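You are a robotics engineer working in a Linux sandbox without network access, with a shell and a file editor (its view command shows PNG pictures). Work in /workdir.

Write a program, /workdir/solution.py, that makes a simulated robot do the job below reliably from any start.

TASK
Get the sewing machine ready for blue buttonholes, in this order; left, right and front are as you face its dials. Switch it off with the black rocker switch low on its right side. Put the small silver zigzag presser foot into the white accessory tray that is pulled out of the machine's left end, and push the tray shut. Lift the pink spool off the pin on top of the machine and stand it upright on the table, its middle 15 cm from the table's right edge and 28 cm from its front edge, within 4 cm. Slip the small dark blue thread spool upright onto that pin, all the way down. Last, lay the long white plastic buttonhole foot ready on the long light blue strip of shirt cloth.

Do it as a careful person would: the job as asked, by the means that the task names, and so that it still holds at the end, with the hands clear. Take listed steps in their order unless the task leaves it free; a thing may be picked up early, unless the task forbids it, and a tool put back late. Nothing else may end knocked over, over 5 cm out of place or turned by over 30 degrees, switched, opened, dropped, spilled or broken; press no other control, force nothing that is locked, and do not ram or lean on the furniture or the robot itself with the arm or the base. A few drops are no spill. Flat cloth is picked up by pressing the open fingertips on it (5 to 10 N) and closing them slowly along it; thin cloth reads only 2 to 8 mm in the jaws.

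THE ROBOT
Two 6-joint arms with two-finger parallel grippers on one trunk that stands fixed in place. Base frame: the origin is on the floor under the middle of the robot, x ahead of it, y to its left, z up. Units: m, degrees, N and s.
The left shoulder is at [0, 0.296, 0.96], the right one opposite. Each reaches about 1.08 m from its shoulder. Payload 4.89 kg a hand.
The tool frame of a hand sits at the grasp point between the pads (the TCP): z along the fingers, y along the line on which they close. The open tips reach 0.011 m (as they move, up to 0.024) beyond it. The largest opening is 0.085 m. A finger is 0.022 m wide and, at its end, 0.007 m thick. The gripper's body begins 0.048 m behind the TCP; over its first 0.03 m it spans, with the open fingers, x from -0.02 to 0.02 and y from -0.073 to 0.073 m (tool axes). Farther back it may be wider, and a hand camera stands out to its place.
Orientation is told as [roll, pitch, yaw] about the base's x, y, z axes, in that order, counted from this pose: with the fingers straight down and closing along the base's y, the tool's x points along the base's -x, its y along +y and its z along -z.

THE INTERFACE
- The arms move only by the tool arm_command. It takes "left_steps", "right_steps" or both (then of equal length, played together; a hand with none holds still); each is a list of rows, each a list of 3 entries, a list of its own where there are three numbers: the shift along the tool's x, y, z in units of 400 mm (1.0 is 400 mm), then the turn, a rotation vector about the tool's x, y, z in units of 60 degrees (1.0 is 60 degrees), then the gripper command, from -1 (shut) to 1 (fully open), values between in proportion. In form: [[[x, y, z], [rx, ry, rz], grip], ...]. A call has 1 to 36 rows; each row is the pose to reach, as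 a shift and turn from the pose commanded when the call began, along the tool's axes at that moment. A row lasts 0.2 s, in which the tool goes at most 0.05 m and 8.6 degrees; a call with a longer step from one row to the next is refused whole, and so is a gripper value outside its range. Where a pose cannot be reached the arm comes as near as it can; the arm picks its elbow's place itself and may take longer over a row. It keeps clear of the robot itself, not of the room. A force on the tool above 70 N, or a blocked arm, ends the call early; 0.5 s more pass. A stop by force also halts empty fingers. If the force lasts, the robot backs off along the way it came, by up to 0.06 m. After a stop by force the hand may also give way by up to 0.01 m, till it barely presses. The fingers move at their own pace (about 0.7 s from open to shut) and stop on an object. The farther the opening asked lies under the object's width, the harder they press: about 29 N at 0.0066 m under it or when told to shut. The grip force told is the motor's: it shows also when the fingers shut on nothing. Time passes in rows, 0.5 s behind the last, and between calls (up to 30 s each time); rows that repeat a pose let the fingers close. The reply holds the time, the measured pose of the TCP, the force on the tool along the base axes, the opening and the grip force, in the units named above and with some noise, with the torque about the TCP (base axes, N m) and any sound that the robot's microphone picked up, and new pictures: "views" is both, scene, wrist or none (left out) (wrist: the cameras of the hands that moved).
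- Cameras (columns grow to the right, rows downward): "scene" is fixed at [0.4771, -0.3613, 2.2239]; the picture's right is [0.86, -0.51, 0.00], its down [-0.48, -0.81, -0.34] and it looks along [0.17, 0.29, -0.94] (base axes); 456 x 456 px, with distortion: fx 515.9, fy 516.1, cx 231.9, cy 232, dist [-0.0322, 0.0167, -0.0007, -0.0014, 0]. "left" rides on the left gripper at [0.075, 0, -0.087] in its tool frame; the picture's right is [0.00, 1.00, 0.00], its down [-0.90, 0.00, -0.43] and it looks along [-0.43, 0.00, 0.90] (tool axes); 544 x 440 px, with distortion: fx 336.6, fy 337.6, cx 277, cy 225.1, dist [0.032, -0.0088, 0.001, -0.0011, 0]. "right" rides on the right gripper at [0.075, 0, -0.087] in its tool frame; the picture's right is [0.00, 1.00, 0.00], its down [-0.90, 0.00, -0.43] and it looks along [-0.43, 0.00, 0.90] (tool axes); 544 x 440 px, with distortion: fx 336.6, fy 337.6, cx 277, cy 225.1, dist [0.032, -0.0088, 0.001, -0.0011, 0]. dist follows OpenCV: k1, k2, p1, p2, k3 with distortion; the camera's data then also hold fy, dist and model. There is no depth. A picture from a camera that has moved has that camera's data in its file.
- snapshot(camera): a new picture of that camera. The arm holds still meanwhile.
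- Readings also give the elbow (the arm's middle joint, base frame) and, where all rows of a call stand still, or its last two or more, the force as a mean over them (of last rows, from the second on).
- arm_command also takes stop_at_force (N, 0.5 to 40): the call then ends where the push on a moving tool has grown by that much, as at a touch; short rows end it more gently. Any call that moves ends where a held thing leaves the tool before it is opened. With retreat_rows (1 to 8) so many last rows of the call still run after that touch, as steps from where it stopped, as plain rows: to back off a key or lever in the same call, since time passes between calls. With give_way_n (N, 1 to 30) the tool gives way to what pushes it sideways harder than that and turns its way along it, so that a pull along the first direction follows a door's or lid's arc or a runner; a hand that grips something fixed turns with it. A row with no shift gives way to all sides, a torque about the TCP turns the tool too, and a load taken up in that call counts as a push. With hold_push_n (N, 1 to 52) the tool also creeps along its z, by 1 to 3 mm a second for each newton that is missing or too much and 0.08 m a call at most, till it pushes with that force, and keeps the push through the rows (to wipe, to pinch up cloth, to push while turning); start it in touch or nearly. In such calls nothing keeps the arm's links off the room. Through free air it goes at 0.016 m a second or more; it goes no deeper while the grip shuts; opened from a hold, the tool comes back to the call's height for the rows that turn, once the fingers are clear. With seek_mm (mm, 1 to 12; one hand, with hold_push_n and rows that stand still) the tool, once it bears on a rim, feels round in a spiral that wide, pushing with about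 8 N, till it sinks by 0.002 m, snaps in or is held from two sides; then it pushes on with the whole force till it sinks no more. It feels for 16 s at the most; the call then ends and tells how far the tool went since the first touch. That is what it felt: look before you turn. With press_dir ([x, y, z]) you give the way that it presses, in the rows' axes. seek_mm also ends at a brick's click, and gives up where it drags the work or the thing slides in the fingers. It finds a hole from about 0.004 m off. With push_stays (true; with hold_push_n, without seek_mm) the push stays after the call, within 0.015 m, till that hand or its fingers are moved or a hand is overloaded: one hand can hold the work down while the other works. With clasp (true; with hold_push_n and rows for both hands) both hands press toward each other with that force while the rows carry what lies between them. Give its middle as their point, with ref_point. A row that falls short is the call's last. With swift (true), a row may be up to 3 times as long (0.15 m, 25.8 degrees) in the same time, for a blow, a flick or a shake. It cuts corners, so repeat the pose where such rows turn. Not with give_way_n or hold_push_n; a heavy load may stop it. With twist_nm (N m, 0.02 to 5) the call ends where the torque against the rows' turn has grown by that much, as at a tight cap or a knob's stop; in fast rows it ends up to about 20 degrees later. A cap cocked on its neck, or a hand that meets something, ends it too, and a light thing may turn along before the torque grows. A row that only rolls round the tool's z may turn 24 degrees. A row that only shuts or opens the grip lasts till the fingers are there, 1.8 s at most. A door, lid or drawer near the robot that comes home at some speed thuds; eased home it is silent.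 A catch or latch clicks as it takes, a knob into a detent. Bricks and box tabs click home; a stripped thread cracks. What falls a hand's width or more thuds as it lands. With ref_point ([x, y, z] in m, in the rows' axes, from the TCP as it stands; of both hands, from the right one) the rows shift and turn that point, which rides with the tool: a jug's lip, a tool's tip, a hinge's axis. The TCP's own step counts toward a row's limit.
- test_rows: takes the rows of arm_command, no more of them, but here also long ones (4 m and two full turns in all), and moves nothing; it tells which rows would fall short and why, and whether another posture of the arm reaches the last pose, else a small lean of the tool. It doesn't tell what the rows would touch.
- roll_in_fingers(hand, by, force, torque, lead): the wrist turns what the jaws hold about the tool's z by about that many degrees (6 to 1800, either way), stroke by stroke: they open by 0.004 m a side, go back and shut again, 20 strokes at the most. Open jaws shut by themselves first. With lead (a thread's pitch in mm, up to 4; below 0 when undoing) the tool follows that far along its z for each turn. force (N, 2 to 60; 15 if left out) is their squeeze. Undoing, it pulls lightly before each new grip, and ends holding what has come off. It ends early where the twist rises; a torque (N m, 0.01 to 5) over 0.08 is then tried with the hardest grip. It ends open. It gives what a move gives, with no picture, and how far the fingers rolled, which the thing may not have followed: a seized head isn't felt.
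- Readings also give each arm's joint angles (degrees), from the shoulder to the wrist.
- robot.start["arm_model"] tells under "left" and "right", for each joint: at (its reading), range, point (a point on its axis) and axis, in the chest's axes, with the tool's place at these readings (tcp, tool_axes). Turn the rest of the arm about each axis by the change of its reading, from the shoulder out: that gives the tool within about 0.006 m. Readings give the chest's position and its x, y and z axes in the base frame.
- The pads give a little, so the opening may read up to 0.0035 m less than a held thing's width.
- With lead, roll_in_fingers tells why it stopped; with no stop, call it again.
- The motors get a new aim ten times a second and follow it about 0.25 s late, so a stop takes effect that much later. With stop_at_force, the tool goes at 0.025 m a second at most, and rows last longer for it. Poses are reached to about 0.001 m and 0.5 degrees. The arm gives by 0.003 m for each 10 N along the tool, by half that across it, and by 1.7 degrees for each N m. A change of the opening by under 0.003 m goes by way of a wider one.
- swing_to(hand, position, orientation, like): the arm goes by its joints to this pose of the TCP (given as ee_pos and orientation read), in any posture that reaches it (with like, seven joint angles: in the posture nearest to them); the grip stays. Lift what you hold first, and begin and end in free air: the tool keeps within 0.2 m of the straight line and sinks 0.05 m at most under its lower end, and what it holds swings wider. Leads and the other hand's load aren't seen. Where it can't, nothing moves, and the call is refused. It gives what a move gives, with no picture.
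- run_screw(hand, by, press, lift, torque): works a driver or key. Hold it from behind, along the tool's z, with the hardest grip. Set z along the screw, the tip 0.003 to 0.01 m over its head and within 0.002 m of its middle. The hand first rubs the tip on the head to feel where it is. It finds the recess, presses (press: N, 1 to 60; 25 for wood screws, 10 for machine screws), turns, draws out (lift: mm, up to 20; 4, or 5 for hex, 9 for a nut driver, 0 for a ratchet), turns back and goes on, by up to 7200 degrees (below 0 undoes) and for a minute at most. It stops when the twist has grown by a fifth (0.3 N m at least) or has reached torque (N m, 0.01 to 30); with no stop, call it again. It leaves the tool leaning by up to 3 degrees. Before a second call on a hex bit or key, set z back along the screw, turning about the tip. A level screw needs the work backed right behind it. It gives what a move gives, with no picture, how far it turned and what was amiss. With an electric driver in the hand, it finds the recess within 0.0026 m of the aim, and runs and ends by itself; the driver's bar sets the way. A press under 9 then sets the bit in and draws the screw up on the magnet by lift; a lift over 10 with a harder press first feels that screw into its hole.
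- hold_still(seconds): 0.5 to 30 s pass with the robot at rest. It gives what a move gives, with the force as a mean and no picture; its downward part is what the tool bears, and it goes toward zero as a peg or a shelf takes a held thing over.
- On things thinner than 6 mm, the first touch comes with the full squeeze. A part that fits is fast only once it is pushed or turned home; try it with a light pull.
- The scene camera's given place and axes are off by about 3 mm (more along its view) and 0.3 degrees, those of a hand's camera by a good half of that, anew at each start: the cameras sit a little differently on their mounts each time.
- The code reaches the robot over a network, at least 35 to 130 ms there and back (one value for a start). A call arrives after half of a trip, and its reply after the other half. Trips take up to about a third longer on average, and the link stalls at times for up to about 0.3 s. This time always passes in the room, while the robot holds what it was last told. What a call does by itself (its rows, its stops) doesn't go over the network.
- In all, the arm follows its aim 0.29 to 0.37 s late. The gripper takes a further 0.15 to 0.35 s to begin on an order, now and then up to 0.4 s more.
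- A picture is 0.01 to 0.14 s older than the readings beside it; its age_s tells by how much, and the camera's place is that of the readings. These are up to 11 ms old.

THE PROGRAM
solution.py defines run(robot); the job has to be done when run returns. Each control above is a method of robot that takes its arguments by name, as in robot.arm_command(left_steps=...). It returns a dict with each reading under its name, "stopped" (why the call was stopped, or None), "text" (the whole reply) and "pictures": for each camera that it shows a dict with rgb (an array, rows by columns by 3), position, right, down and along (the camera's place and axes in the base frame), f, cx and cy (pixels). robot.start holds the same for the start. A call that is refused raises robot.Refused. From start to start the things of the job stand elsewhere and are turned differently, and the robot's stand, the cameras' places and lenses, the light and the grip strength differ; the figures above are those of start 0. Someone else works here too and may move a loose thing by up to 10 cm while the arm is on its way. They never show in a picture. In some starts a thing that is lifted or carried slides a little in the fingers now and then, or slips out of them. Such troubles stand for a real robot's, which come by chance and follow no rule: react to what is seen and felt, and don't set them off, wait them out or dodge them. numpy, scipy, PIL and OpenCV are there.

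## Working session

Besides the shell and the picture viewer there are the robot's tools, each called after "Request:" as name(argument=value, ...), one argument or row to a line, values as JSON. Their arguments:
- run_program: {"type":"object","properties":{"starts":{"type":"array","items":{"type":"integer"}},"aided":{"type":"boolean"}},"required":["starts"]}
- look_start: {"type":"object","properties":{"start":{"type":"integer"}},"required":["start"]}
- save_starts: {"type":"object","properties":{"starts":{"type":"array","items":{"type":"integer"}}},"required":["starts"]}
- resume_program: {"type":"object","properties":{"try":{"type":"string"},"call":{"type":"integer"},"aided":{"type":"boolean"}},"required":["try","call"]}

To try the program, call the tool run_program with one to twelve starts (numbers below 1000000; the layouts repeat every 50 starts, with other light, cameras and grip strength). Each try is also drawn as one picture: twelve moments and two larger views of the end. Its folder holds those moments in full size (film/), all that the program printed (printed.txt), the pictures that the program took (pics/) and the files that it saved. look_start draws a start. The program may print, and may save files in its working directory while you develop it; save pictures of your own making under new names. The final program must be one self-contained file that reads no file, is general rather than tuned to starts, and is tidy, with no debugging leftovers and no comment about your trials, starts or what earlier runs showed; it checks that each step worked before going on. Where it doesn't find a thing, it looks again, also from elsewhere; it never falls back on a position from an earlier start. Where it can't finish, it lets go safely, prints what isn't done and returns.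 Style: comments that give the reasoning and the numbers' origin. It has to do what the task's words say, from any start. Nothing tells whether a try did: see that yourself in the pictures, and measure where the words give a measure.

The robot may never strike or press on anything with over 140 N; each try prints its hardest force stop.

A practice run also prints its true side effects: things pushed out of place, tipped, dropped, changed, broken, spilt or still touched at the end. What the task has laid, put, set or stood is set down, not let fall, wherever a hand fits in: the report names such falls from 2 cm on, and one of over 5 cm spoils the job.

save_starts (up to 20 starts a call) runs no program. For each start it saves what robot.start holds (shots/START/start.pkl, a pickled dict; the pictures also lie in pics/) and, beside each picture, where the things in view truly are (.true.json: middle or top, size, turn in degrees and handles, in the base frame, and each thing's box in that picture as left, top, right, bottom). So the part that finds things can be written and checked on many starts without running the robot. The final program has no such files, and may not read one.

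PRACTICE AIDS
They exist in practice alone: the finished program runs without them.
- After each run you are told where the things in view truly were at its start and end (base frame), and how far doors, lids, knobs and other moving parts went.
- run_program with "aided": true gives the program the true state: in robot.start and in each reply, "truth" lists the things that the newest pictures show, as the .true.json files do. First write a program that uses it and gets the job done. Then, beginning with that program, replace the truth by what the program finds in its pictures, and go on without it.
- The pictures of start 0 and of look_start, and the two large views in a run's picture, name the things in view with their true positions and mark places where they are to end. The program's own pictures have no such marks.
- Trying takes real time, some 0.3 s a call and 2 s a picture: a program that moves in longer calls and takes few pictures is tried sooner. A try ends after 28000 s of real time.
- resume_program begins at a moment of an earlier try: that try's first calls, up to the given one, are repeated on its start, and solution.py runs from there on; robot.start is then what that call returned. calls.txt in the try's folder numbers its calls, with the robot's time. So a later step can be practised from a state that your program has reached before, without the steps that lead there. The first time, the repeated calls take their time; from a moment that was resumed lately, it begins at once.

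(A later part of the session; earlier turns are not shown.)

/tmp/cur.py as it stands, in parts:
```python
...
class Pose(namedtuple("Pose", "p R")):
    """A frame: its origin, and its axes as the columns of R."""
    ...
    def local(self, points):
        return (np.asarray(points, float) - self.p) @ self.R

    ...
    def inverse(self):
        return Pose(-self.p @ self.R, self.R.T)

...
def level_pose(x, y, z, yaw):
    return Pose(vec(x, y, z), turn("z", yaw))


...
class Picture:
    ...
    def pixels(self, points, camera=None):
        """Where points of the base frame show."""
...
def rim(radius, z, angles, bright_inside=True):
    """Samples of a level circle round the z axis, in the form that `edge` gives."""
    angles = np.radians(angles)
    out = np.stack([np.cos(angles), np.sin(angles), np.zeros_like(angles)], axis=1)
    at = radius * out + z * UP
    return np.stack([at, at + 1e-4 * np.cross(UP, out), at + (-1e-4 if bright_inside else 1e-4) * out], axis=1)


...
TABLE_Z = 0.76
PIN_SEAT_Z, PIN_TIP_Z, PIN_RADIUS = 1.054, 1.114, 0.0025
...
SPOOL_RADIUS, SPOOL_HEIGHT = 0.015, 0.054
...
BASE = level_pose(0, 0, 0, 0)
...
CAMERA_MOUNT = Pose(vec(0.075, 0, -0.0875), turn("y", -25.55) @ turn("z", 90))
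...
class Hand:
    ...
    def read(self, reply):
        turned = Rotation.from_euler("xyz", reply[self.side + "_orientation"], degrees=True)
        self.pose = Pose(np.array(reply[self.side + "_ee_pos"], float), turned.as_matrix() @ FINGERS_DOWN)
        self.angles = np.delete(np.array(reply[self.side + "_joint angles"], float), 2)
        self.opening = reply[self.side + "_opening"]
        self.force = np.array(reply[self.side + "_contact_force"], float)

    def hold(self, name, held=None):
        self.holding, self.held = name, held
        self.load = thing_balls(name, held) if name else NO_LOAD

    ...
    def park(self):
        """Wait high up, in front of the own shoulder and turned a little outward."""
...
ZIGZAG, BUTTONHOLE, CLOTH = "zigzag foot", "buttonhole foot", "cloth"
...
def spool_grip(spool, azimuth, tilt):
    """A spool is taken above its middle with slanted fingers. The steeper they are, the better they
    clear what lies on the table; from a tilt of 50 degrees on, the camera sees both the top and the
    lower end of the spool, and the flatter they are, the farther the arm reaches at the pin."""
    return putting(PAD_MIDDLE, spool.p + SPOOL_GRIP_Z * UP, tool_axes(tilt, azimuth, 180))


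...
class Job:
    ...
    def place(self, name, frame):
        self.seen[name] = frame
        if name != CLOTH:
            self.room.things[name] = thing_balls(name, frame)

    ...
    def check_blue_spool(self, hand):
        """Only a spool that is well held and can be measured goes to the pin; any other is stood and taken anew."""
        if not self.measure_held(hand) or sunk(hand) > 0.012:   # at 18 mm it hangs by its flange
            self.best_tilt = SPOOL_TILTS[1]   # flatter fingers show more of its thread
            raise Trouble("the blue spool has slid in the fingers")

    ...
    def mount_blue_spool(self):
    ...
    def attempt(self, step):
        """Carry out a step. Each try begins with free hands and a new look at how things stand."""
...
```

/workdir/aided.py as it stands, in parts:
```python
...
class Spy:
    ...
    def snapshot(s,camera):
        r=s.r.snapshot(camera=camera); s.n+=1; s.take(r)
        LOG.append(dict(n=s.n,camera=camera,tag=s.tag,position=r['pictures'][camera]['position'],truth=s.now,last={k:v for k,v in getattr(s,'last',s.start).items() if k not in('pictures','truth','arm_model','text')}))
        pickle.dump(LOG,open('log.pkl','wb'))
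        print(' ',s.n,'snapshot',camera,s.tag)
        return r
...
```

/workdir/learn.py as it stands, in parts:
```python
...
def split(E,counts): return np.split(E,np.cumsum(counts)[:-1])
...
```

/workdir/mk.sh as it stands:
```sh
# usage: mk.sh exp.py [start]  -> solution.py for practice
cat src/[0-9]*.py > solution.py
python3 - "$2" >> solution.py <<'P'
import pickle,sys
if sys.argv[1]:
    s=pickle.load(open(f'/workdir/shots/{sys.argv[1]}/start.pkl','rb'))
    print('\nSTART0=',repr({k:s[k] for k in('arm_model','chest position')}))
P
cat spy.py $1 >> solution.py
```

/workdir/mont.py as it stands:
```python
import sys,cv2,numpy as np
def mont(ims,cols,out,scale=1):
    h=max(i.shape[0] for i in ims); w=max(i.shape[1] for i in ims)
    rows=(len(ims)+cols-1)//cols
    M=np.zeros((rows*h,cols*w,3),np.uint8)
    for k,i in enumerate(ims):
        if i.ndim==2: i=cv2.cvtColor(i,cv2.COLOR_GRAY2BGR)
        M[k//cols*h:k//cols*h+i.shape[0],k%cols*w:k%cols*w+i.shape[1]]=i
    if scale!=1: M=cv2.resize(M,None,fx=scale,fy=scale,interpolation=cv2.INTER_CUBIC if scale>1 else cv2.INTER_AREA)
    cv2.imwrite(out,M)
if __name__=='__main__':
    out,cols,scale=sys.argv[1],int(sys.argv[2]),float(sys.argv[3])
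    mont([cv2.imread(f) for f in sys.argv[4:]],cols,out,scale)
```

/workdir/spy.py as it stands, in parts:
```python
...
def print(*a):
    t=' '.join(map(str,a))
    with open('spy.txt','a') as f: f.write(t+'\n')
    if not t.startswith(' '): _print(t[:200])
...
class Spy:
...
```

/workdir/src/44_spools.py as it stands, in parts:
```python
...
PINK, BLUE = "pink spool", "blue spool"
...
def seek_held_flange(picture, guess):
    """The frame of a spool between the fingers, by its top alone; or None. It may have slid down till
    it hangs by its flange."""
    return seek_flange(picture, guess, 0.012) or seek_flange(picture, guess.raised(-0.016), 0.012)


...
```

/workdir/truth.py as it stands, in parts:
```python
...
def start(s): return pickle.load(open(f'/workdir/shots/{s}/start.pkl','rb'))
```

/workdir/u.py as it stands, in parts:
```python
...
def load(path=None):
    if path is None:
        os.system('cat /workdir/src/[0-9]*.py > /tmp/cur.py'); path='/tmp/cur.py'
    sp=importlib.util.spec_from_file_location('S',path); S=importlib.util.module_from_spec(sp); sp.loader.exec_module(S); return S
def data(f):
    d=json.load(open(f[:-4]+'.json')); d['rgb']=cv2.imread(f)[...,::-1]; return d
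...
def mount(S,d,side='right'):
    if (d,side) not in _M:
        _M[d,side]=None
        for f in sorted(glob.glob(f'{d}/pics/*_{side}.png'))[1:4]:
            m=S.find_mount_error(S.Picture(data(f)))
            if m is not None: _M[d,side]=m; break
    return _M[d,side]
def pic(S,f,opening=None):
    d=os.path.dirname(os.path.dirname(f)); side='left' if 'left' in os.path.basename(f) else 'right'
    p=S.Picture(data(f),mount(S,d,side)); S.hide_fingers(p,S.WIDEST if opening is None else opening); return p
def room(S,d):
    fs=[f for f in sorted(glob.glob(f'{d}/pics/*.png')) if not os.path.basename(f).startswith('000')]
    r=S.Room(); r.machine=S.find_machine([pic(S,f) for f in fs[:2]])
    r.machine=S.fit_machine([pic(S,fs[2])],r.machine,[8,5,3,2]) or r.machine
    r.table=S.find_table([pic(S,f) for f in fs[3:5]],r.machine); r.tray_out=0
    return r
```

Request:
run_program(
  starts=[204,205,169,214],
)

```text
start 204: the program ran to its end; ended at 319 s after 180 calls; force stops 0; side effects: none; picture: runs/060_start204/film.png
truly, at the start (base frame, m): power switch middle [0.774, -0.099, 0.818], turned to 12.0 degrees (shut -12.0, open 12.0); zigzag presser foot middle [0.469, 0.261, 0.763], turned 127.0 degrees; accessory tray top [0.779, 0.262, 0.782], turned -90.0 degrees; accessory tray middle [0.771, 0.304, 0.812], slid to 0.1 (shut 0.0, open 0.1); thread spool middle [0.82, -0.026, 1.081], turned -59.0 degrees; table right end top [0.635, 0.09, 0.76], turned -90.0 degrees; thread spool middle [0.535, 0.048, 0.787], turned -60.0 degrees; spool pin top [0.82, -0.026, 1.054], turned -90.0 degrees; white buttonhole foot middle [0.61, 0.138, 0.764], turned 129.0 degrees; shirt placket strip middle [0.382, 0.115, 0.761]; stitch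 dial middle [0.731, -0.046, 1.0], turned to -60.0 degrees (shut -100.0, open 100.0); winder spindle middle [0.776, -0.056, 1.06], turned to -0.0 degrees (shut 0.0, open 360.0); bobbin winder middle [0.776, -0.049, 1.056], slid to 0.0 (shut 0.0, open 0.01)
truly, at the end (base frame, m): power switch middle [0.774, -0.099, 0.818], turned to -12.0 degrees (shut -12.0, open 12.0); accessory tray middle [0.771, 0.204, 0.812], slid to 0.0 (shut 0.0, open 0.1); thread spool middle [0.604, 0.036, 0.787], turned -26.0 degrees; table right end top [0.635, 0.09, 0.76], turned -90.0 degrees; thread spool middle [0.82, -0.027, 1.081], turned -94.0 degrees; spool pin top [0.82, -0.026, 1.054], turned -90.0 degrees; white buttonhole foot middle [0.385, 0.126, 0.765], turned 176.0 degrees; shirt placket strip middle [0.382, 0.114, 0.761]
truly, parts that move: power switch turns from -12 (shut) to 12 (open) degrees: 12 at the start, -12 to 12 on the way, -12 at the end; accessory tray slides from 0 (shut) to 100 (open) mm: 100 at the start, -0 to 100 on the way, 0 at the end; stitch dial turns from -100 (shut) to 100 (open) degrees: -60 at the start, -60 to -60 on the way, -60 at the end; winder spindle turns from 0 (shut) to 360 (open) degrees: -0 at the start, -0 to -0 on the way, -0 at the end; bobbin winder slides from 0 (shut) to 10 (open) mm: 0 at the start, 0 to 0 on the way, 0 at the end; thread tension dial turns from -50 (shut) to 50 (open) degrees: -0 at the start, -0 to -0 on the way, -0 at the end; reverse key slides from 0 (shut) to 3 (open) mm: -0 at the start, -0 to -0 on the way, -0 at the end; hand wheel turns from 0 (shut) to 360 (open) degrees: 0 at the start, 0 to 0 on the way, 0 at the end
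All steps are done.

start 205: the program ran to its end; ended at 344 s after 199 calls; force stops 0; side effects: none; picture: runs/060_start205/film.png
truly, at the start (base frame, m): power switch middle [0.774, -0.049, 0.818], turned to 12.0 degrees (shut -12.0, open 12.0); zigzag presser foot middle [0.646, 0.333, 0.763], turned 159.0 degrees; accessory tray middle [0.771, 0.354, 0.812], slid to 0.1 (shut 0.0, open 0.1); thread spool middle [0.82, 0.024, 1.081], turned -59.0 degrees; table right end top [0.635, 0.14, 0.76], turned -90.0 degrees; thread spool middle [0.515, 0.063, 0.787], turned 41.0 degrees; spool pin top [0.82, 0.024, 1.054], turned -90.0 degrees; white buttonhole foot middle [0.563, 0.222, 0.764], turned 97.0 degrees; shirt placket strip middle [0.382, 0.165, 0.761]; thread tension dial middle [0.734, 0.163, 1.008], turned to -0.0 degrees (shut -50.0, open 50.0); reverse key middle [0.737, 0.225, 0.972], slid to -0.0 (shut 0.0, open 0.003); start and stop key middle [0.737, 0.225, 0.946], slid to -0.0 (shut 0.0, open 0.003)
truly, at the end (base frame, m): power switch middle [0.774, -0.049, 0.818], turned to -12.0 degrees (shut -12.0, open 12.0); accessory tray middle [0.771, 0.254, 0.812], slid to 0.0 (shut 0.0, open 0.1); thread spool middle [0.591, 0.101, 0.787], turned -47.0 degrees; table right end top [0.635, 0.14, 0.76], turned -90.0 degrees; thread spool middle [0.821, 0.023, 1.081], turned -27.0 degrees; spool pin top [0.82, 0.024, 1.054], turned -90.0 degrees; white buttonhole foot middle [0.379, 0.156, 0.765], turned -4.0 degrees; shirt placket strip middle [0.382, 0.164, 0.761]; reverse key middle [0.737, 0.225, 0.972], slid to -0.0 (shut 0.0, open 0.003); thread tension dial middle [0.734, 0.163, 1.008], turned to -0.0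 degrees (shut -50.0, open 50.0)
truly, parts that move: power switch turns from -12 (shut) to 12 (open) degrees: 12 at the start, -12 to 12 on the way, -12 at the end; accessory tray slides from 0 (shut) to 100 (open) mm: 100 at the start, -0 to 100 on the way, 0 at the end; thread tension dial turns from -50 (shut) to 50 (open) degrees: -0 at the start, -0 to -0 on the way, -0 at the end; reverse key slides from 0 (shut) to 3 (open) mm: -0 at the start, -0 to -0 on the way, -0 at the end; start and stop key slides from 0 (shut) to 3 (open) mm: -0 at the start, -0 to -0 on the way, -0 at the end; winder spindle turns from 0 (shut) to 360 (open) degrees: -0 at the start, -0 to -0 on the way, -0 at the end; bobbin winder slides from 0 (shut) to 10 (open) mm: 0 at the start, 0 to 0 on the way, 0 at the end; stitch dial turns from -100 (shut) to 100 (open) degrees: -60 at the start, -60 to -60 on the way, -60 at the end
Trouble: the zigzag foot slipped out of the fingers.
All steps are done.

start 169: the program ran to its end; ended at 369 s after 219 calls; force stops 0; side effects: none; picture: runs/060_start169/film.png
truly, at the start (base frame, m): power switch middle [0.724, -0.199, 0.818], turned to 12.0 degrees (shut -12.0, open 12.0); zigzag presser foot middle [0.482, 0.107, 0.763], turned -32.0 degrees; accessory tray middle [0.721, 0.204, 0.812], slid to 0.1 (shut 0.0, open 0.1); thread spool middle [0.77, -0.126, 1.081], turned -59.0 degrees; table right end top [0.585, -0.01, 0.76], turned -90.0 degrees; thread spool middle [0.414, -0.059, 0.787], turned 134.0 degrees; spool pin top [0.77, -0.126, 1.054], turned -90.0 degrees; white buttonhole foot middle [0.556, 0.037, 0.764], turned 143.0 degrees; shirt placket strip middle [0.332, 0.015, 0.761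]; thread tension dial middle [0.684, 0.013, 1.008], turned to -0.0 degrees (shut -50.0, open 50.0)
truly, at the end (base frame, m): accessory tray middle [0.721, 0.104, 0.812], slid to 0.0 (shut 0.0, open 0.1); thread spool middle [0.543, -0.072, 0.787], turned -61.0 degrees; table right end top [0.585, -0.01, 0.76], turned -90.0 degrees; thread spool middle [0.769, -0.126, 1.081], turned 55.0 degrees; spool pin top [0.77, -0.126, 1.054], turned -90.0 degrees; white buttonhole foot middle [0.335, 0.024, 0.765], turned 176.0 degrees; shirt placket strip middle [0.332, 0.015, 0.761]; winder spindle middle [0.726, -0.156, 1.06], turned to -0.0 degrees (shut 0.0, open 360.0); stitch dial middle [0.681, -0.146, 1.0], turned to -60.0 degrees (shut -100.0, open 100.0); bobbin winder middle [0.726, -0.149, 1.056], slid to 0.0 (shut 0.0, open 0.01); hand wheel middle [0.747, -0.209, 0.998], turned to 0.0 degrees (shut 0.0, open 360.0)
truly, parts that move: power switch turns from -12 (shut) to 12 (open) degrees: 12 at the start, -12 to 12 on the way, -12 at the end; accessory tray slides from 0 (shut) to 100 (open) mm: 100 at the start, -0 to 100 on the way, 0 at the end; thread tension dial turns from -50 (shut) to 50 (open) degrees: -0 at the start, -0 to -0 on the way, 0 at the end; reverse key slides from 0 (shut) to 3 (open) mm: -0 at the start, -0 to -0 on the way, -0 at the end; winder spindle turns from 0 (shut) to 360 (open) degrees: -0 at the start, -0 to -0 on the way, -0 at the end; bobbin winder slides from 0 (shut) to 10 (open) mm: 0 at the start, 0 to 0 on the way, 0 at the end; stitch dial turns from -100 (shut) to 100 (open) degrees: -60 at the start, -60 to -60 on the way, -60 at the end; hand wheel turns from 0 (shut) to 360 (open) degrees: 0 at the start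, 0 to 0 on the way, 0 at the end
Trouble: the fingers missed the zigzag foot.
Trouble: the zigzag foot slipped out of the fingers.
All steps are done.

start 214: the program ran to its end; ended at 375 s after 221 calls; force stops 0; side effects: none; picture: runs/060_start214/film.png
truly, at the start (base frame, m): power switch middle [0.724, -0.099, 0.818], turned to 12.0 degrees (shut -12.0, open 12.0); zigzag presser foot middle [0.557, 0.272, 0.763], turned 92.0 degrees; accessory tray top [0.729, 0.262, 0.782], turned -90.0 degrees; accessory tray middle [0.721, 0.304, 0.812], slid to 0.1 (shut 0.0, open 0.1); thread spool middle [0.77, -0.026, 1.081], turned -59.0 degrees; table right end top [0.585, 0.09, 0.76], turned -90.0 degrees; thread spool middle [0.457, 0.009, 0.787], turned -62.0 degrees; spool pin top [0.77, -0.026, 1.054], turned -90.0 degrees; white buttonhole foot middle [0.611, 0.175, 0.764], turned 94.0 degrees; shirt placket strip middle [0.332, 0.115, 0.761]; stitch dial middle [0.681, -0.046, 1.0], turned to -60.0 degrees (shut -100.0, open 100.0); winder spindle middle [0.726, -0.056, 1.06], turned to -0.0 degrees (shut 0.0, open 360.0); bobbin winder middle [0.726, -0.049, 1.056], slid to 0.0 (shut 0.0, open 0.01); thread tension dial middle [0.684, 0.113, 1.008], turned to -0.0 degrees (shut -50.0, open 50.0)
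truly, at the end (base frame, m): power switch middle [0.724, -0.099, 0.818], turned to -12.0 degrees (shut -12.0, open 12.0); accessory tray middle [0.721, 0.204, 0.812], slid to 0.0 (shut 0.0, open 0.1); thread spool middle [0.534, 0.051, 0.787], turned -44.0 degrees; table right end top [0.585, 0.09, 0.76], turned -90.0 degrees; thread spool middle [0.769, -0.026, 1.081], turned -137.0 degrees; white buttonhole foot middle [0.335, 0.123, 0.765], turned 176.0 degrees; shirt placket strip middle [0.332, 0.115, 0.761]; thread tension dial middle [0.684, 0.113, 1.008], turned to 0.0 degrees (shut -50.0, open 50.0)
truly, parts that move: power switch turns from -12 (shut) to 12 (open) degrees: 12 at the start, -12 to 12 on the way, -12 at the end; accessory tray slides from 0 (shut) to 100 (open) mm: 100 at the start, -0 to 100 on the way, 0 at the end; stitch dial turns from -100 (shut) to 100 (open) degrees: -60 at the start, -60 to -60 on the way, -60 at the end; winder spindle turns from 0 (shut) to 360 (open) degrees: -0 at the start, -0 to -0 on the way, 0 at the end; bobbin winder slides from 0 (shut) to 10 (open) mm: 0 at the start, 0 to 0 on the way, 0 at the end; thread tension dial turns from -50 (shut) to 50 (open) degrees: -0 at the start, -0 to -0 on the way, 0 at the end; reverse key slides from 0 (shut) to 3 (open) mm: -0 at the start, -0 to -0 on the way, -0 at the end; start and stop key slides from 0 (shut) to 3 (open) mm: -0 at the start, -0 to -0 on the way, -0 at the end
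Trouble: the buttonhole foot slipped out of the fingers.
Trouble: the buttonhole foot slipped out of the fingers.
All steps are done.
```

Request:
save_starts(
  starts=[204],
)

```text
shots/204: start.pkl, pics/000_scene.true.json, pics/000_right.true.json, pics/000_left.true.json
```

```bash
cd /workdir && grep -h "fit_held_spool" runs/060_*/spy.txt | cut -c1-120; python - <<'E'
from u import *
S=load(); m=mount(S,'runs/057_start204'); ml=mount(S,'runs/057_start204','left')
open('e204.py','w').write(f'''
def run(robot):
    pics={{c:robot.snapshot(camera=c)["pictures"][c] for c in ("left","right")}}; robot=Spy(robot); robot.start["pictures"]=pics; job=Job(robot); room=job.room
    room.machine=level_pose(.8193,-.0254,0,0); room.table=level_pose(.3031,-.0987,0,0.09); room.tray_out=0; job.on_table={{PINK,BLUE,CLOTH,BUTTONHOLE}}; room.pin_radius=PIN_RADIUS
    job.place(CLOTH,level_pose(.382,.115,TABLE_Z,90)); job.place(PINK,level_pose(.604,.039,TABLE_Z,0)); job.place(BUTTONHOLE,level_pose(.611,.152,TABLE_Z,36)); job.seen[BLUE]=level_pose(.535,.048,TABLE_Z,0)
    hand=job.right; hand.grip=-1.0; hand.mount_error=Pose(np.array({m.p.tolist()}),np.array({m.R.tolist()}))
    hand.hold(BLUE,spool_grip(BASE,0,52).inverse()); job.spool_hand,job.spool_tilt=hand,52
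    first=[1]
    def step():
        if first:
            first.pop(); job.check_blue_spool(hand)
        job.mount_blue_spool()
    job.attempt(step); job.right.park()
''')
E
sh mk.sh e204.py 204
```

```text
   = fit_held_spool P[0.7698, -0.1255, 1.123] yaw 0.0 lean [0.1, 0.2] 0.0s
   = fit_held_spool P[0.5421, -0.0702, 0.7782] yaw -0.0 lean [0.0, -0.0] 0.0s
   = fit_held_spool P[0.6223, 0.0437, 1.0661] yaw -80.5 lean [-0.2, -0.1] 0.0s
   = fit_held_spool P[0.7693, -0.1256, 1.1205] yaw -80.4 lean [0.7, 0.3] 0.0s
   = fit_held_spool P[0.8192, -0.0267, 1.1222] yaw -0.1 lean [0.6, 0.6] 0.0s
   = fit_held_spool None 0.0s
   = fit_held_spool None 0.0s
   = fit_held_spool P[0.6385, 0.1433, 1.0653] yaw -34.9 lean [0.9, -0.2] 0.0s
   = fit_held_spool P[0.8195, -0.0251, 1.1227] yaw -34.9 lean [0.7, 0.3] 0.0s
   = fit_held_spool P[0.8196, 0.0252, 1.122] yaw -0.1 lean [0.5, 0.7] 0.0s
   = fit_held_spool P[0.5925, 0.1034, 0.778] yaw 10.0 lean [-0.5, -2.1] 0.0s
   = fit_held_spool P[0.6743, 0.1974, 1.064] yaw -69.4 lean [0.7, 0.1] 0.0s
   = fit_held_spool P[0.8189, 0.0256, 1.1232] yaw -69.3 lean [0.7, 0.4] 0.0s
   = fit_held_spool P[0.7704, -0.0249, 1.1234] yaw 0.2 lean [0.1, 0.3] 0.1s
   = fit_held_spool P[0.5342, 0.0526, 0.7795] yaw 15.3 lean [0.2, -0.6] 0.0s
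   = fit_held_spool P[0.6242, 0.0338, 1.0643] yaw -74.3 lean [0.3, 0.1] 0.0s
   = fit_held_spool P[0.7688, -0.0251, 1.123] yaw -74.2 lean [0.7, 0.7] 0.0s
```

Request:
resume_program(
  try="057_start204",
  call=193,
)

```text
start 204: the program ran to its end; ended at 440 s after 55 calls; force stops 0; side effects: none; picture: runs/062_start204/film.png
truly, at the start (base frame, m): power switch middle [0.774, -0.099, 0.818], turned to 12.0 degrees (shut -12.0, open 12.0); zigzag presser foot middle [0.469, 0.261, 0.763], turned 127.0 degrees; accessory tray top [0.779, 0.262, 0.782], turned -90.0 degrees; accessory tray middle [0.771, 0.304, 0.812], slid to 0.1 (shut 0.0, open 0.1); thread spool middle [0.82, -0.026, 1.081], turned -59.0 degrees; table right end top [0.635, 0.09, 0.76], turned -90.0 degrees; thread spool middle [0.535, 0.048, 0.787], turned -60.0 degrees; spool pin top [0.82, -0.026, 1.054], turned -90.0 degrees; white buttonhole foot middle [0.61, 0.138, 0.764], turned 129.0 degrees; shirt placket strip middle [0.382, 0.115, 0.761]; stitch dial middle [0.731, -0.046, 1.0], turned to -60.0 degrees (shut -100.0, open 100.0); winder spindle middle [0.776, -0.056, 1.06], turned to -0.0 degrees (shut 0.0, open 360.0); bobbin winder middle [0.776, -0.049, 1.056], slid to 0.0 (shut 0.0, open 0.01)
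truly, at the end (base frame, m): power switch middle [0.774, -0.099, 0.818], turned to -12.0 degrees (shut -12.0, open 12.0); accessory tray middle [0.771, 0.204, 0.812], slid to 0.0 (shut 0.0, open 0.1); thread spool middle [0.604, 0.039, 0.787], turned -24.0 degrees; table right end top [0.635, 0.09, 0.76], turned -90.0 degrees; thread spool middle [0.819, -0.026, 1.081], turned -140.0 degrees; spool pin top [0.82, -0.026, 1.054], turned -90.0 degrees; white buttonhole foot middle [0.611, 0.152, 0.764], turned 126.0 degrees; shirt placket strip middle [0.382, 0.115, 0.761]
truly, parts that move: power switch turns from -12 (shut) to 12 (open) degrees: 12 at the start, -12 to 12 on the way, -12 at the end; accessory tray slides from 0 (shut) to 100 (open) mm: 100 at the start, 0 to 100 on the way, 0 at the end; stitch dial turns from -100 (shut) to 100 (open) degrees: -60 at the start, -60 to -60 on the way, -60 at the end; winder spindle turns from 0 (shut) to 360 (open) degrees: -0 at the start, -0 to -0 on the way, -0 at the end; bobbin winder slides from 0 (shut) to 10 (open) mm: 0 at the start, 0 to 0 on the way, 0 at the end; thread tension dial turns from -50 (shut) to 50 (open) degrees: -0 at the start, -0 to -0 on the way, -0 at the end; start and stop key slides from 0 (shut) to 3 (open) mm: -0 at the start, -0 to -0 on the way, -0 at the end; stitch length dial turns from -90 (shut) to 90 (open) degrees: 45 at the start, 45 to 45 on the way, 45 at the end
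Trouble: the blue spool has slid in the fingers.
```

```bash
cd /workdir && cut -c1-190 runs/062_start204/spy.txt | head -32; grep -n -A14 "stand_spool/measure_held" runs/060_start204/spy.txt | cut -c1-170 | head -24; P=runs/062_start204/pics; ls $P/*.png | tr '\n' ' '; Q=runs/060_start204/pics;  python mont.py v/a.png 4 0.6 $(ls $P/*right.png | sed -n '2,5p') $(ls $Q/*right.png | tail -12 | head -4)
```

```text
  1 snapshot right check_blue_spool/measure_held
   = fit_held_spool None 0.0s
  2 353.6 r 2 [0.634, 0.138, 1.1204] [-0.3, 51.8, -135.4] F [-0.8, -0.5, -0.9] w 0.0279  measure_held
  3 snapshot right check_blue_spool/measure_held
   = fit_held_spool None 0.0s
Trouble: the blue spool has slid in the fingers.
  4 356.0 r 6 [0.5853, 0.1765, 0.978] [0.0, 51.9, -127.6] F [0.3, 0.0, -0.2] w 0.0279  stand_spool
  5 358.1 r 6 [0.5399, 0.2151, 0.8359] [0.4, 52.3, -119.7] F [0.0, 0.2, -0.7] w 0.0279  stand_spool
  6 snapshot right back_off/put_down/stand_spool/measure_held
   = fit_held_spool P[0.5365, 0.2093, 0.7768] yaw 60.0 lean [1.3, 2.7] 0.0s
  7 359.6 r 2 [0.5458, 0.2251, 0.8306] [0.2, 55.3, -119.9] F [0.7, -0.2, -0.3] w 0.0279  stand_spool
  8 362.2 r 19 stop=2.5 [0.5458, 0.2252, 0.8208] [0.2, 55.3, -119.9] F [0.6, 0.7, 0.5] w 0.0279 TOUCH stand_spool
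  9 363.9 r 1 [0.5458, 0.2252, 0.8208] [0.2, 55.2, -119.9] F [1.2, 0.5, -0.3] w 0.0466  stand_spool
  10 365.7 r 5 [0.5334, 0.2033, 0.8971] [0.2, 55.3, -119.9] F [-0.4, -0.8, -0.4] w 0.0466  stand_spool
  11 367.3 r 1 [0.5334, 0.2033, 0.8971] [0.2, 55.2, -119.9] F [0.6, 0.5, -0.3] w 0.0851  stand_spool
  12 snapshot right back_off/put_down/stand_spool/look_again
   = note blue [0.5457 0.2254] 0 | butt - | clot - | pink - 0.9s
  14 373.2 r 17 [0.798, -0.0485, 1.1732] [-0.4, 56.3, -135.1] F [-0.5, -0.7, 0.3] w 0.0851  spool_on_pin
  15 374.4 r 2 [0.7966, -0.0485, 1.1721] [-0.3, 55.8, -135.1] F [0.0, -0.1, -0.6] w 0.0851  spool_on_pin
  16 snapshot right mount_blue_spool/spool_on_pin
  17 375.8 r 2 [0.7784, -0.0665, 1.1884] [-0.2, 56.0, -135.1] F [-0.2, 0.2, 0.8] w 0.0851  spool_on_pin
  18 snapshot right mount_blue_spool/spool_on_pin
  20 382.0 r 23 [0.5172, 0.2231, 0.9633] [1.0, -10.1, -2.2] F [0.4, -0.1, 0.5] w 0.0851  find
  21 383.0 r 1 [0.5125, 0.225, 0.9604] [0.2, -10.2, 0.0] F [0.0, -0.1, 0.2] w 0.0851  find
  22 snapshot right mount_blue_spool/take_spool/find
   = note blue [0.5457 0.2249] 0 | butt [0.6087 0.1538] 36 | clot - | pink [0.6036 0.0386] 0 0.6s
  24 388.2 r 16 [0.5577, 0.1941, 0.8785] [0.3, 55.9, -69.6] F [-0.8, 0.2, 0.7] w 0.0851  take_spool
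  25 snapshot right mount_blue_spool/take_spool/look_again
   = note blue [0.5454 0.2255] 0 | butt - | clot - | pink - 0.8s
  26 390.8 r 1 [0.5577, 0.1942, 0.8784] [0.3, 55.9, -69.6] F [-1.1, -0.8, 0.0] w 0.0463  grip_spool
  27 392.2 r 3 [0.5479, 0.217, 0.8478] [-0.1, 56.1, -70.2] F [0.4, -0.5, 0.1] w 0.0463  grip_spool
  28 395.0 r 10 stop=2.5 [0.5475, 0.2175, 0.8011] [0.0, 56.1, -70.0] F [0.4, -0.3, 0.5] w 0.0463  grip_spool
93:  94 snapshot right stand_pink_spool/stand_spool/measure_held
94-   = fit_held_spool None 0.0s
95-  95 176.7 r 2 [0.6026, 0.0282, 0.832] [-0.2, 52.6, -100.0] F [-0.2, 0.3, 0.8] w 0.0278  measure_held
96:  96 snapshot right stand_pink_spool/stand_spool/measure_held
97-   = fit_held_spool None 0.0s
98-  97 178.2 r 2 [0.6034, 0.0328, 0.815] [0.2, 53.1, -99.7] F [-0.5, 0.5, -0.4] w 0.0278  stand_spool
99-  98 179.3 r 19 stop=2.5 [0.6034, 0.0328, 0.8148] [0.3, 53.0, -99.7] F [0.0, 0.2, -0.2] w 0.0278 TOUCH stand_spool
100-  99 180.7 r 1 [0.6034, 0.0328, 0.8148] [0.2, 53.1, -99.7] F [-0.5, 0.1, 0.4] w 0.0456  stand_spool
101-  100 182.5 r 5 [0.5987, 0.0091, 0.8914] [0.2, 53.0, -99.7] F [0.0, 0.0, -0.4] w 0.0456  stand_spool
102-  101 184.1 r 1 [0.5988, 0.0091, 0.8915] [0.2, 53.0, -99.7] F [0.2, -1.2, 0.1] w 0.0852  stand_spool
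103-  102 snapshot right stand_pink_spool/stand_spool/look_again
104-   = note blue - | butt [0.6076 0.1402] 39 | clot - | pink [0.6036 0.0368] 0 0.6s
105-  104 189.3 r 14 [0.7987, -0.0485, 1.1746] [-0.3, 51.7, -135.3] F [-0.3, 0.7, 0.0] w 0.0852  spool_on_pin
106-  105 190.5 r 2 [0.7977, -0.0478, 1.174] [-0.2, 51.8, -135.3] F [0.7, -0.1, -0.8] w 0.0852  spool_on_pin
107-  106 snapshot right mount_blue_spool/spool_on_pin
108-  107 192.1 r 2 [0.7809, -0.0643, 1.1926] [-0.3, 51.8, -135.3] F [0.0, -0.4, 0.3] w 0.0852  spool_on_pin
109-  108 snapshot right mount_blue_spool/spool_on_pin
110-  110 198.2 r 23 [0.5013, 0.0478, 0.96] [-0.1, -10.2, 0.2] F [-0.2, 0.1, 0.5] w 0.0852  find
runs/062_start204/pics/233_left.png runs/062_start204/pics/234_right.png runs/062_start204/pics/235_right.png runs/062_start204/pics/237_right.png runs/062_start204/pics/240_right.png runs/062_start204/pics/247_right.png runs/062_start204/pics/251_right.png runs/062_start204/pics/253_right.png runs/062_start204/pics/257_right.png runs/062_start204/pics/261_right.png runs/062_start204/pics/265_right.png runs/062_start204/pics/272_right.png runs/062_start204/pics/278_right.png runs/062_start204/pics/289_right.png 
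```

View /workdir/v/a.png

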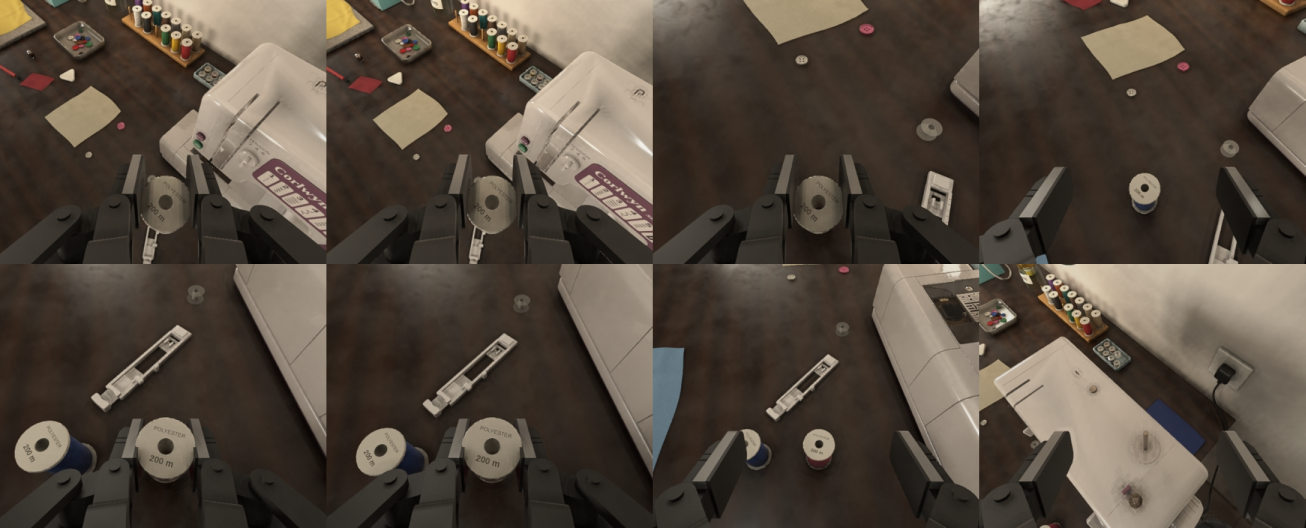

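```bash
cd /workdir && sed -n 78,93p runs/060_start204/spy.txt | cut -c1-170; for s in 205 169 214; do grep -B1 -A1 "TOUCH stand_spool" runs/060_start$s/spy.txt | cut -c1-150; done; Q=runs/060_start204/pics; ls $Q/*right.png | tail -13 | head -4 > /tmp/l; cat > t54.py <<'E'
from u import *
from mont import mont
S=load(); globals().update({k:v for k,v in vars(S).items() if not k.startswith('__') and k not in('cv2','np')})
ims=[]
for f in open('/tmp/l').read().split()[:3]:
    j=data(f); R=np.column_stack([j['right'],j['down'],j['along']]); tool=Pose(np.array(j['position']),R)@CAMERA_MOUNT.inverse()
    guess=tool@spool_grip(BASE,0,52).inverse(); p=pic(S,f,0.028); g=guess
    for i in range(3):
        g=seek_held_flange(p,g); print(f,tool.p.round(4),(1000*guess.local(g.p)).round(1))
    im=cv2.resize(np.uint8(255*(p.rgb[...,::-1]/255)**.7),None,fx=3,fy=3,interpolation=cv2.INTER_CUBIC)
    for z,r in ((SPOOL_HEIGHT,.015),(SPOOL_HEIGHT,.0039)):
        for q in p.pixels(g(rim(r,z,range(0,360,10))[:,0])): cv2.circle(im,tuple(np.int32(3*q+1)),1,(0,255,0),-1)
    ims.append(im[690:1200,600:1050])
mont(ims,3,'v/a.png',0.8)
E
python t54.py
```

```text
  80 150.9 r 1 [0.7959, -0.049, 1.1743] [-0.1, 52.1, -134.8] F [-0.5, 0.1, 1.2] w 0.0463  grip_spool
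  81 152.4 r 3 [0.8146, -0.0308, 1.1421] [0.0, 52.1, -135.2] F [0.4, 0.3, -0.5] w 0.0463  grip_spool
  82 155.2 r 10 stop=2.5 [0.8147, -0.0311, 1.0964] [0.0, 52.1, -135.2] F [0.2, -0.6, 0.1] w 0.0463  grip_spool
  83 snapshot right stand_pink_spool/grip_on_pin/grip_spool
  84 156.5 r 2 [0.8151, -0.0305, 1.0959] [0.0, 52.1, -135.2] F [0.2, -0.5, 0.3] w 0.0463  grip_spool
  85 158.7 r 1 [0.815, -0.0307, 1.0959] [0.0, 52.1, -135.2] F [-0.1, -0.6, -0.1] w 0.0278  shut_on_spool
  86 162.3 r 14 stop=10 [0.8146, -0.0317, 1.1644] [0.0, 52.1, -135.2] F [-0.2, -0.8, 0.8] w 0.0278  lift_on_pin
  87 snapshot right stand_pink_spool/measure_held
   = fit_held_spool P[0.8192, -0.0267, 1.1222] yaw -0.1 lean [0.6, 0.6] 0.0s
  88 165.0 r 3 [0.7813, 0.0005, 1.1656] [0.0, 52.1, -135.3] F [0.8, 0.1, 0.3] w 0.0278  stand_pink_spool
  89 166.4 r 3 [0.7819, -0.0003, 1.1082] [0.0, 52.1, -135.2] F [0.8, 0.2, -0.5] w 0.0278  stand_pink_spool
  90 168.4 r 6 [0.6692, 0.1079, 1.1069] [0.1, 52.2, -134.7] F [0.3, -0.1, 0.2] w 0.0278  stand_pink_spool
  91 171.2 r 10 [0.67, 0.1083, 0.8217] [0.1, 52.2, -134.7] F [-0.5, 0.2, -0.1] w 0.0278  stand_pink_spool
  92 173.4 r 5 [0.6367, 0.0693, 0.8205] [0.1, 52.2, -117.4] F [0.1, 0.4, 0.0] w 0.0278  stand_spool
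  93 175.2 r 5 [0.6035, 0.0276, 0.8196] [-0.2, 52.7, -100.1] F [-0.2, 0.5, -0.1] w 0.0278  stand_spool
  94 snapshot right stand_pink_spool/stand_spool/measure_held
  118 195.9 r 2 [0.5866, 0.0944, 0.8156] [0.3, 50.2, -119.8] F [0.5, -0.4, -0.5] w 0.0284  stand_spool
  119 199.1 r 19 stop=2.5 [0.5865, 0.0946, 0.8025] [0.3, 50.2, -119.8] F [0.5, -0.1, 0.1] w 0.0284 TOUCH stand_spool
  120 200.4 r 1 [0.5866, 0.0945, 0.8025] [0.3, 50.2, -119.8] F [0.0, -0.1, -0.1] w 0.0461  stand_spool
  135 232.1 r 2 [0.5372, -0.0766, 0.8137] [-0.1, 52.1, -140.0] F [-0.8, 0.6, 1.0] w 0.0284  stand_spool
  136 234.8 r 19 stop=2.5 [0.5373, -0.0765, 0.8018] [0.0, 52.1, -140.0] F [0.1, -0.5, 0.0] w 0.0284 TOUCH stand_spool
  137 236.1 r 1 [0.5373, -0.0765, 0.8018] [-0.1, 52.1, -140.0] F [0.2, -0.6, 0.0] w 0.0464  stand_spool
  94 166.1 r 2 [0.5305, 0.0452, 0.8143] [0.6, 51.8, -119.5] F [-0.4, -0.7, -0.4] w 0.028  stand_spool
  95 169.1 r 19 stop=2.5 [0.5302, 0.0448, 0.8011] [0.6, 51.8, -119.6] F [-0.6, -0.5, 1.1] w 0.028 TOUCH stand_spool
  96 170.4 r 1 [0.5302, 0.0448, 0.801] [0.6, 51.8, -119.5] F [-0.1, -0.7, 0.1] w 0.046  stand_spool
runs/060_start204/pics/110_right.png [ 0.8146 -0.0313  1.1655] [-0.4 -0.  -2.2]
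runs/060_start204/pics/110_right.png [ 0.8146 -0.0313  1.1655] [-0.4 -0.  -2.1]
runs/060_start204/pics/110_right.png [ 0.8146 -0.0313  1.1655] [-0.4 -0.  -2.2]
runs/060_start204/pics/118_right.png [0.6035 0.0283 0.8205] [-4.9  0.  -0.9]
runs/060_start204/pics/118_right.png [0.6035 0.0283 0.8205] [-4.9  0.  -0.9]
runs/060_start204/pics/118_right.png [0.6035 0.0283 0.8205] [-4.9  0.  -0.9]
runs/060_start204/pics/120_right.png [0.6026 0.0284 0.833 ] [-4.8  0.  -1. ]
runs/060_start204/pics/120_right.png [0.6026 0.0284 0.833 ] [-4.8  0.  -1. ]
runs/060_start204/pics/120_right.png [0.6026 0.0284 0.833 ] [-4.8  0.  -1. ]
```

View /workdir/v/a.png

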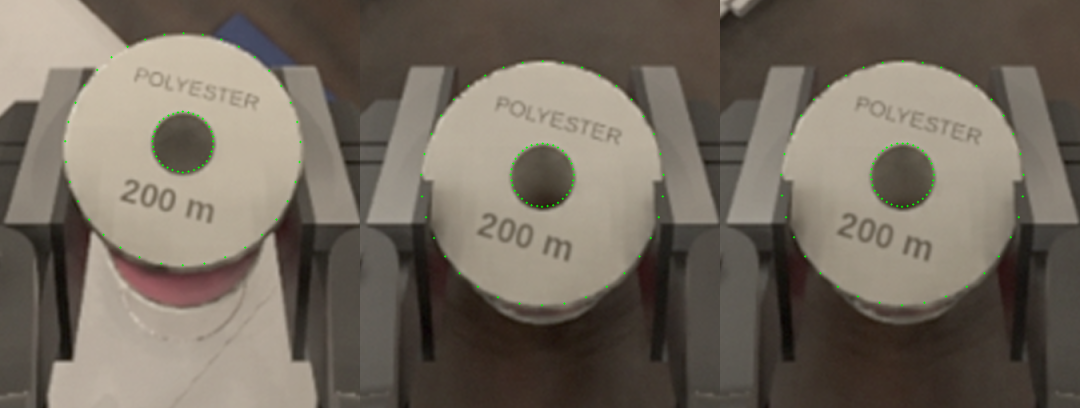

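```bash
cd /workdir && python - <<'E'
import glob,re,collections,numpy as np
C=collections.defaultdict(list)
for f in sorted(glob.glob('runs/*/spy.txt')):
    prev={}
    for l in open(f):
        m=re.match(r'\s+(\d+) ([\d.]+) ([lr]) (\d+) (.*?)\[([-\d., e]+)\] .* F \[([-\d., ]+)\] w ([\d.]+) (.*)',l)
        if not m: continue
        p=np.array(eval(m[6])); h=m[3]
        if 'stop=' in m[5] and h in prev:
            C[m[9].split()[-1],m[5].strip()].append(('TOUCH' in m[9],np.linalg.norm(p-prev[h])*1000,f[5:-8],m[1]))
        prev[h]=p
for k,v in sorted(C.items()):
    if len(v)<15: continue
    d=[x[1] for x in v if x[0]]
    print(k,len(v),'touches',len(d),np.percentile(d,[0,2,10,50,100]).round(1) if d else '',[(x[2],x[3],round(x[1],1)) for x in v if x[0] and x[1]<2.5][-5:])
E
```

```text
Traceback (most recent call last):
  File "<stdin>", line 10, in <module>
IndexError: list index out of range
```

```bash
cd /workdir && python - <<'E' | sed 's/np.float..//g'
import glob,re,collections,numpy as np
C=collections.defaultdict(list)
for f in sorted(glob.glob('runs/*/spy.txt')):
    prev={}
    for l in open(f):
        m=re.match(r'\s+(\d+) ([\d.]+) ([lr]) (\d+) (.*?)\[([-\d., e]+)\] .* F \[([-\d., ]+)\] w ([\d.]+) (.*)',l)
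        if not m: continue
        p=np.array(eval(m[6])); h=m[3]
        if 'stop=' in m[5] and h in prev and m[9].split():
            C[m[9].split()[-1],m[5].strip()].append(('TOUCH' in m[9],np.linalg.norm(p-prev[h])*1000,f[5:-8],m[1]))
        prev[h]=p
for k,v in sorted(C.items()):
    if len(v)<15: continue
    d=[x[1] for x in v if x[0]]
    print(k,len(v),'touches',len(d),np.percentile(d,[0,2,10,50,100]).round(1) if d else '',[(x[2],x[3],round(x[1],1)) for x in v if x[0] and x[1]<2.5][-5:])
E
```

```text
('drag_clear', 'stop=2.5') 48 touches 48 [ 8.6  8.6  8.9  9.6 10.4] []
('find_pin', 'stop=2.5') 96 touches 25 [ 5.3  5.4  5.7  6.8 15.9] []
('grip_from_above', 'stop=2.5') 69 touches 0  []
('grip_spool', 'stop=2.5') 310 touches 0  []
('lay_aside', 'stop=2.5') 36 touches 36 [ 9.2 10.4 15.7 16.9 19.6] []
('lay_foot', 'stop=2.5') 126 touches 120 [14.9 15.7 16.9 17.8 19.6] []
('lift_on_pin', 'stop=10') 111 touches 0  []
('lower_on_pin', 'stop=4') 76 touches 76 [ 4.5  9.3 42.9 48.7 50.5] []
('shut_tray', 'stop=15') 138 touches 2 [127.7 127.7 127.7 127.8 127.8] []
('slip_on', 'stop=2.5') 29 touches 11 [ 5.1  5.1  5.1  6.2 16.1] []
('slip_on', 'stop=4') 19 touches 19 [ 9.2 19.7 45.5 48.5 50.7] []
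('stand_pink_spool', 'stop=10') 26 touches 0  []
('stand_spool', 'stop=2.5') 155 touches 155 [ 0.2  9.8 11.3 12.5 15.8] [('060_start204', '98', (0.2))]
('stow_zigzag_foot', 'stop=3') 126 touches 126 [16.3 16.5 18.4 20.5 69.1] []
('switch_off', 'stop=8') 127 touches 93 [13.8 14.1 14.8 15.5 17.1] []
('take_foot', 'stop=2.5') 323 touches 323 [ 3.3 13.2 14.5 15.2 16.4] []
```

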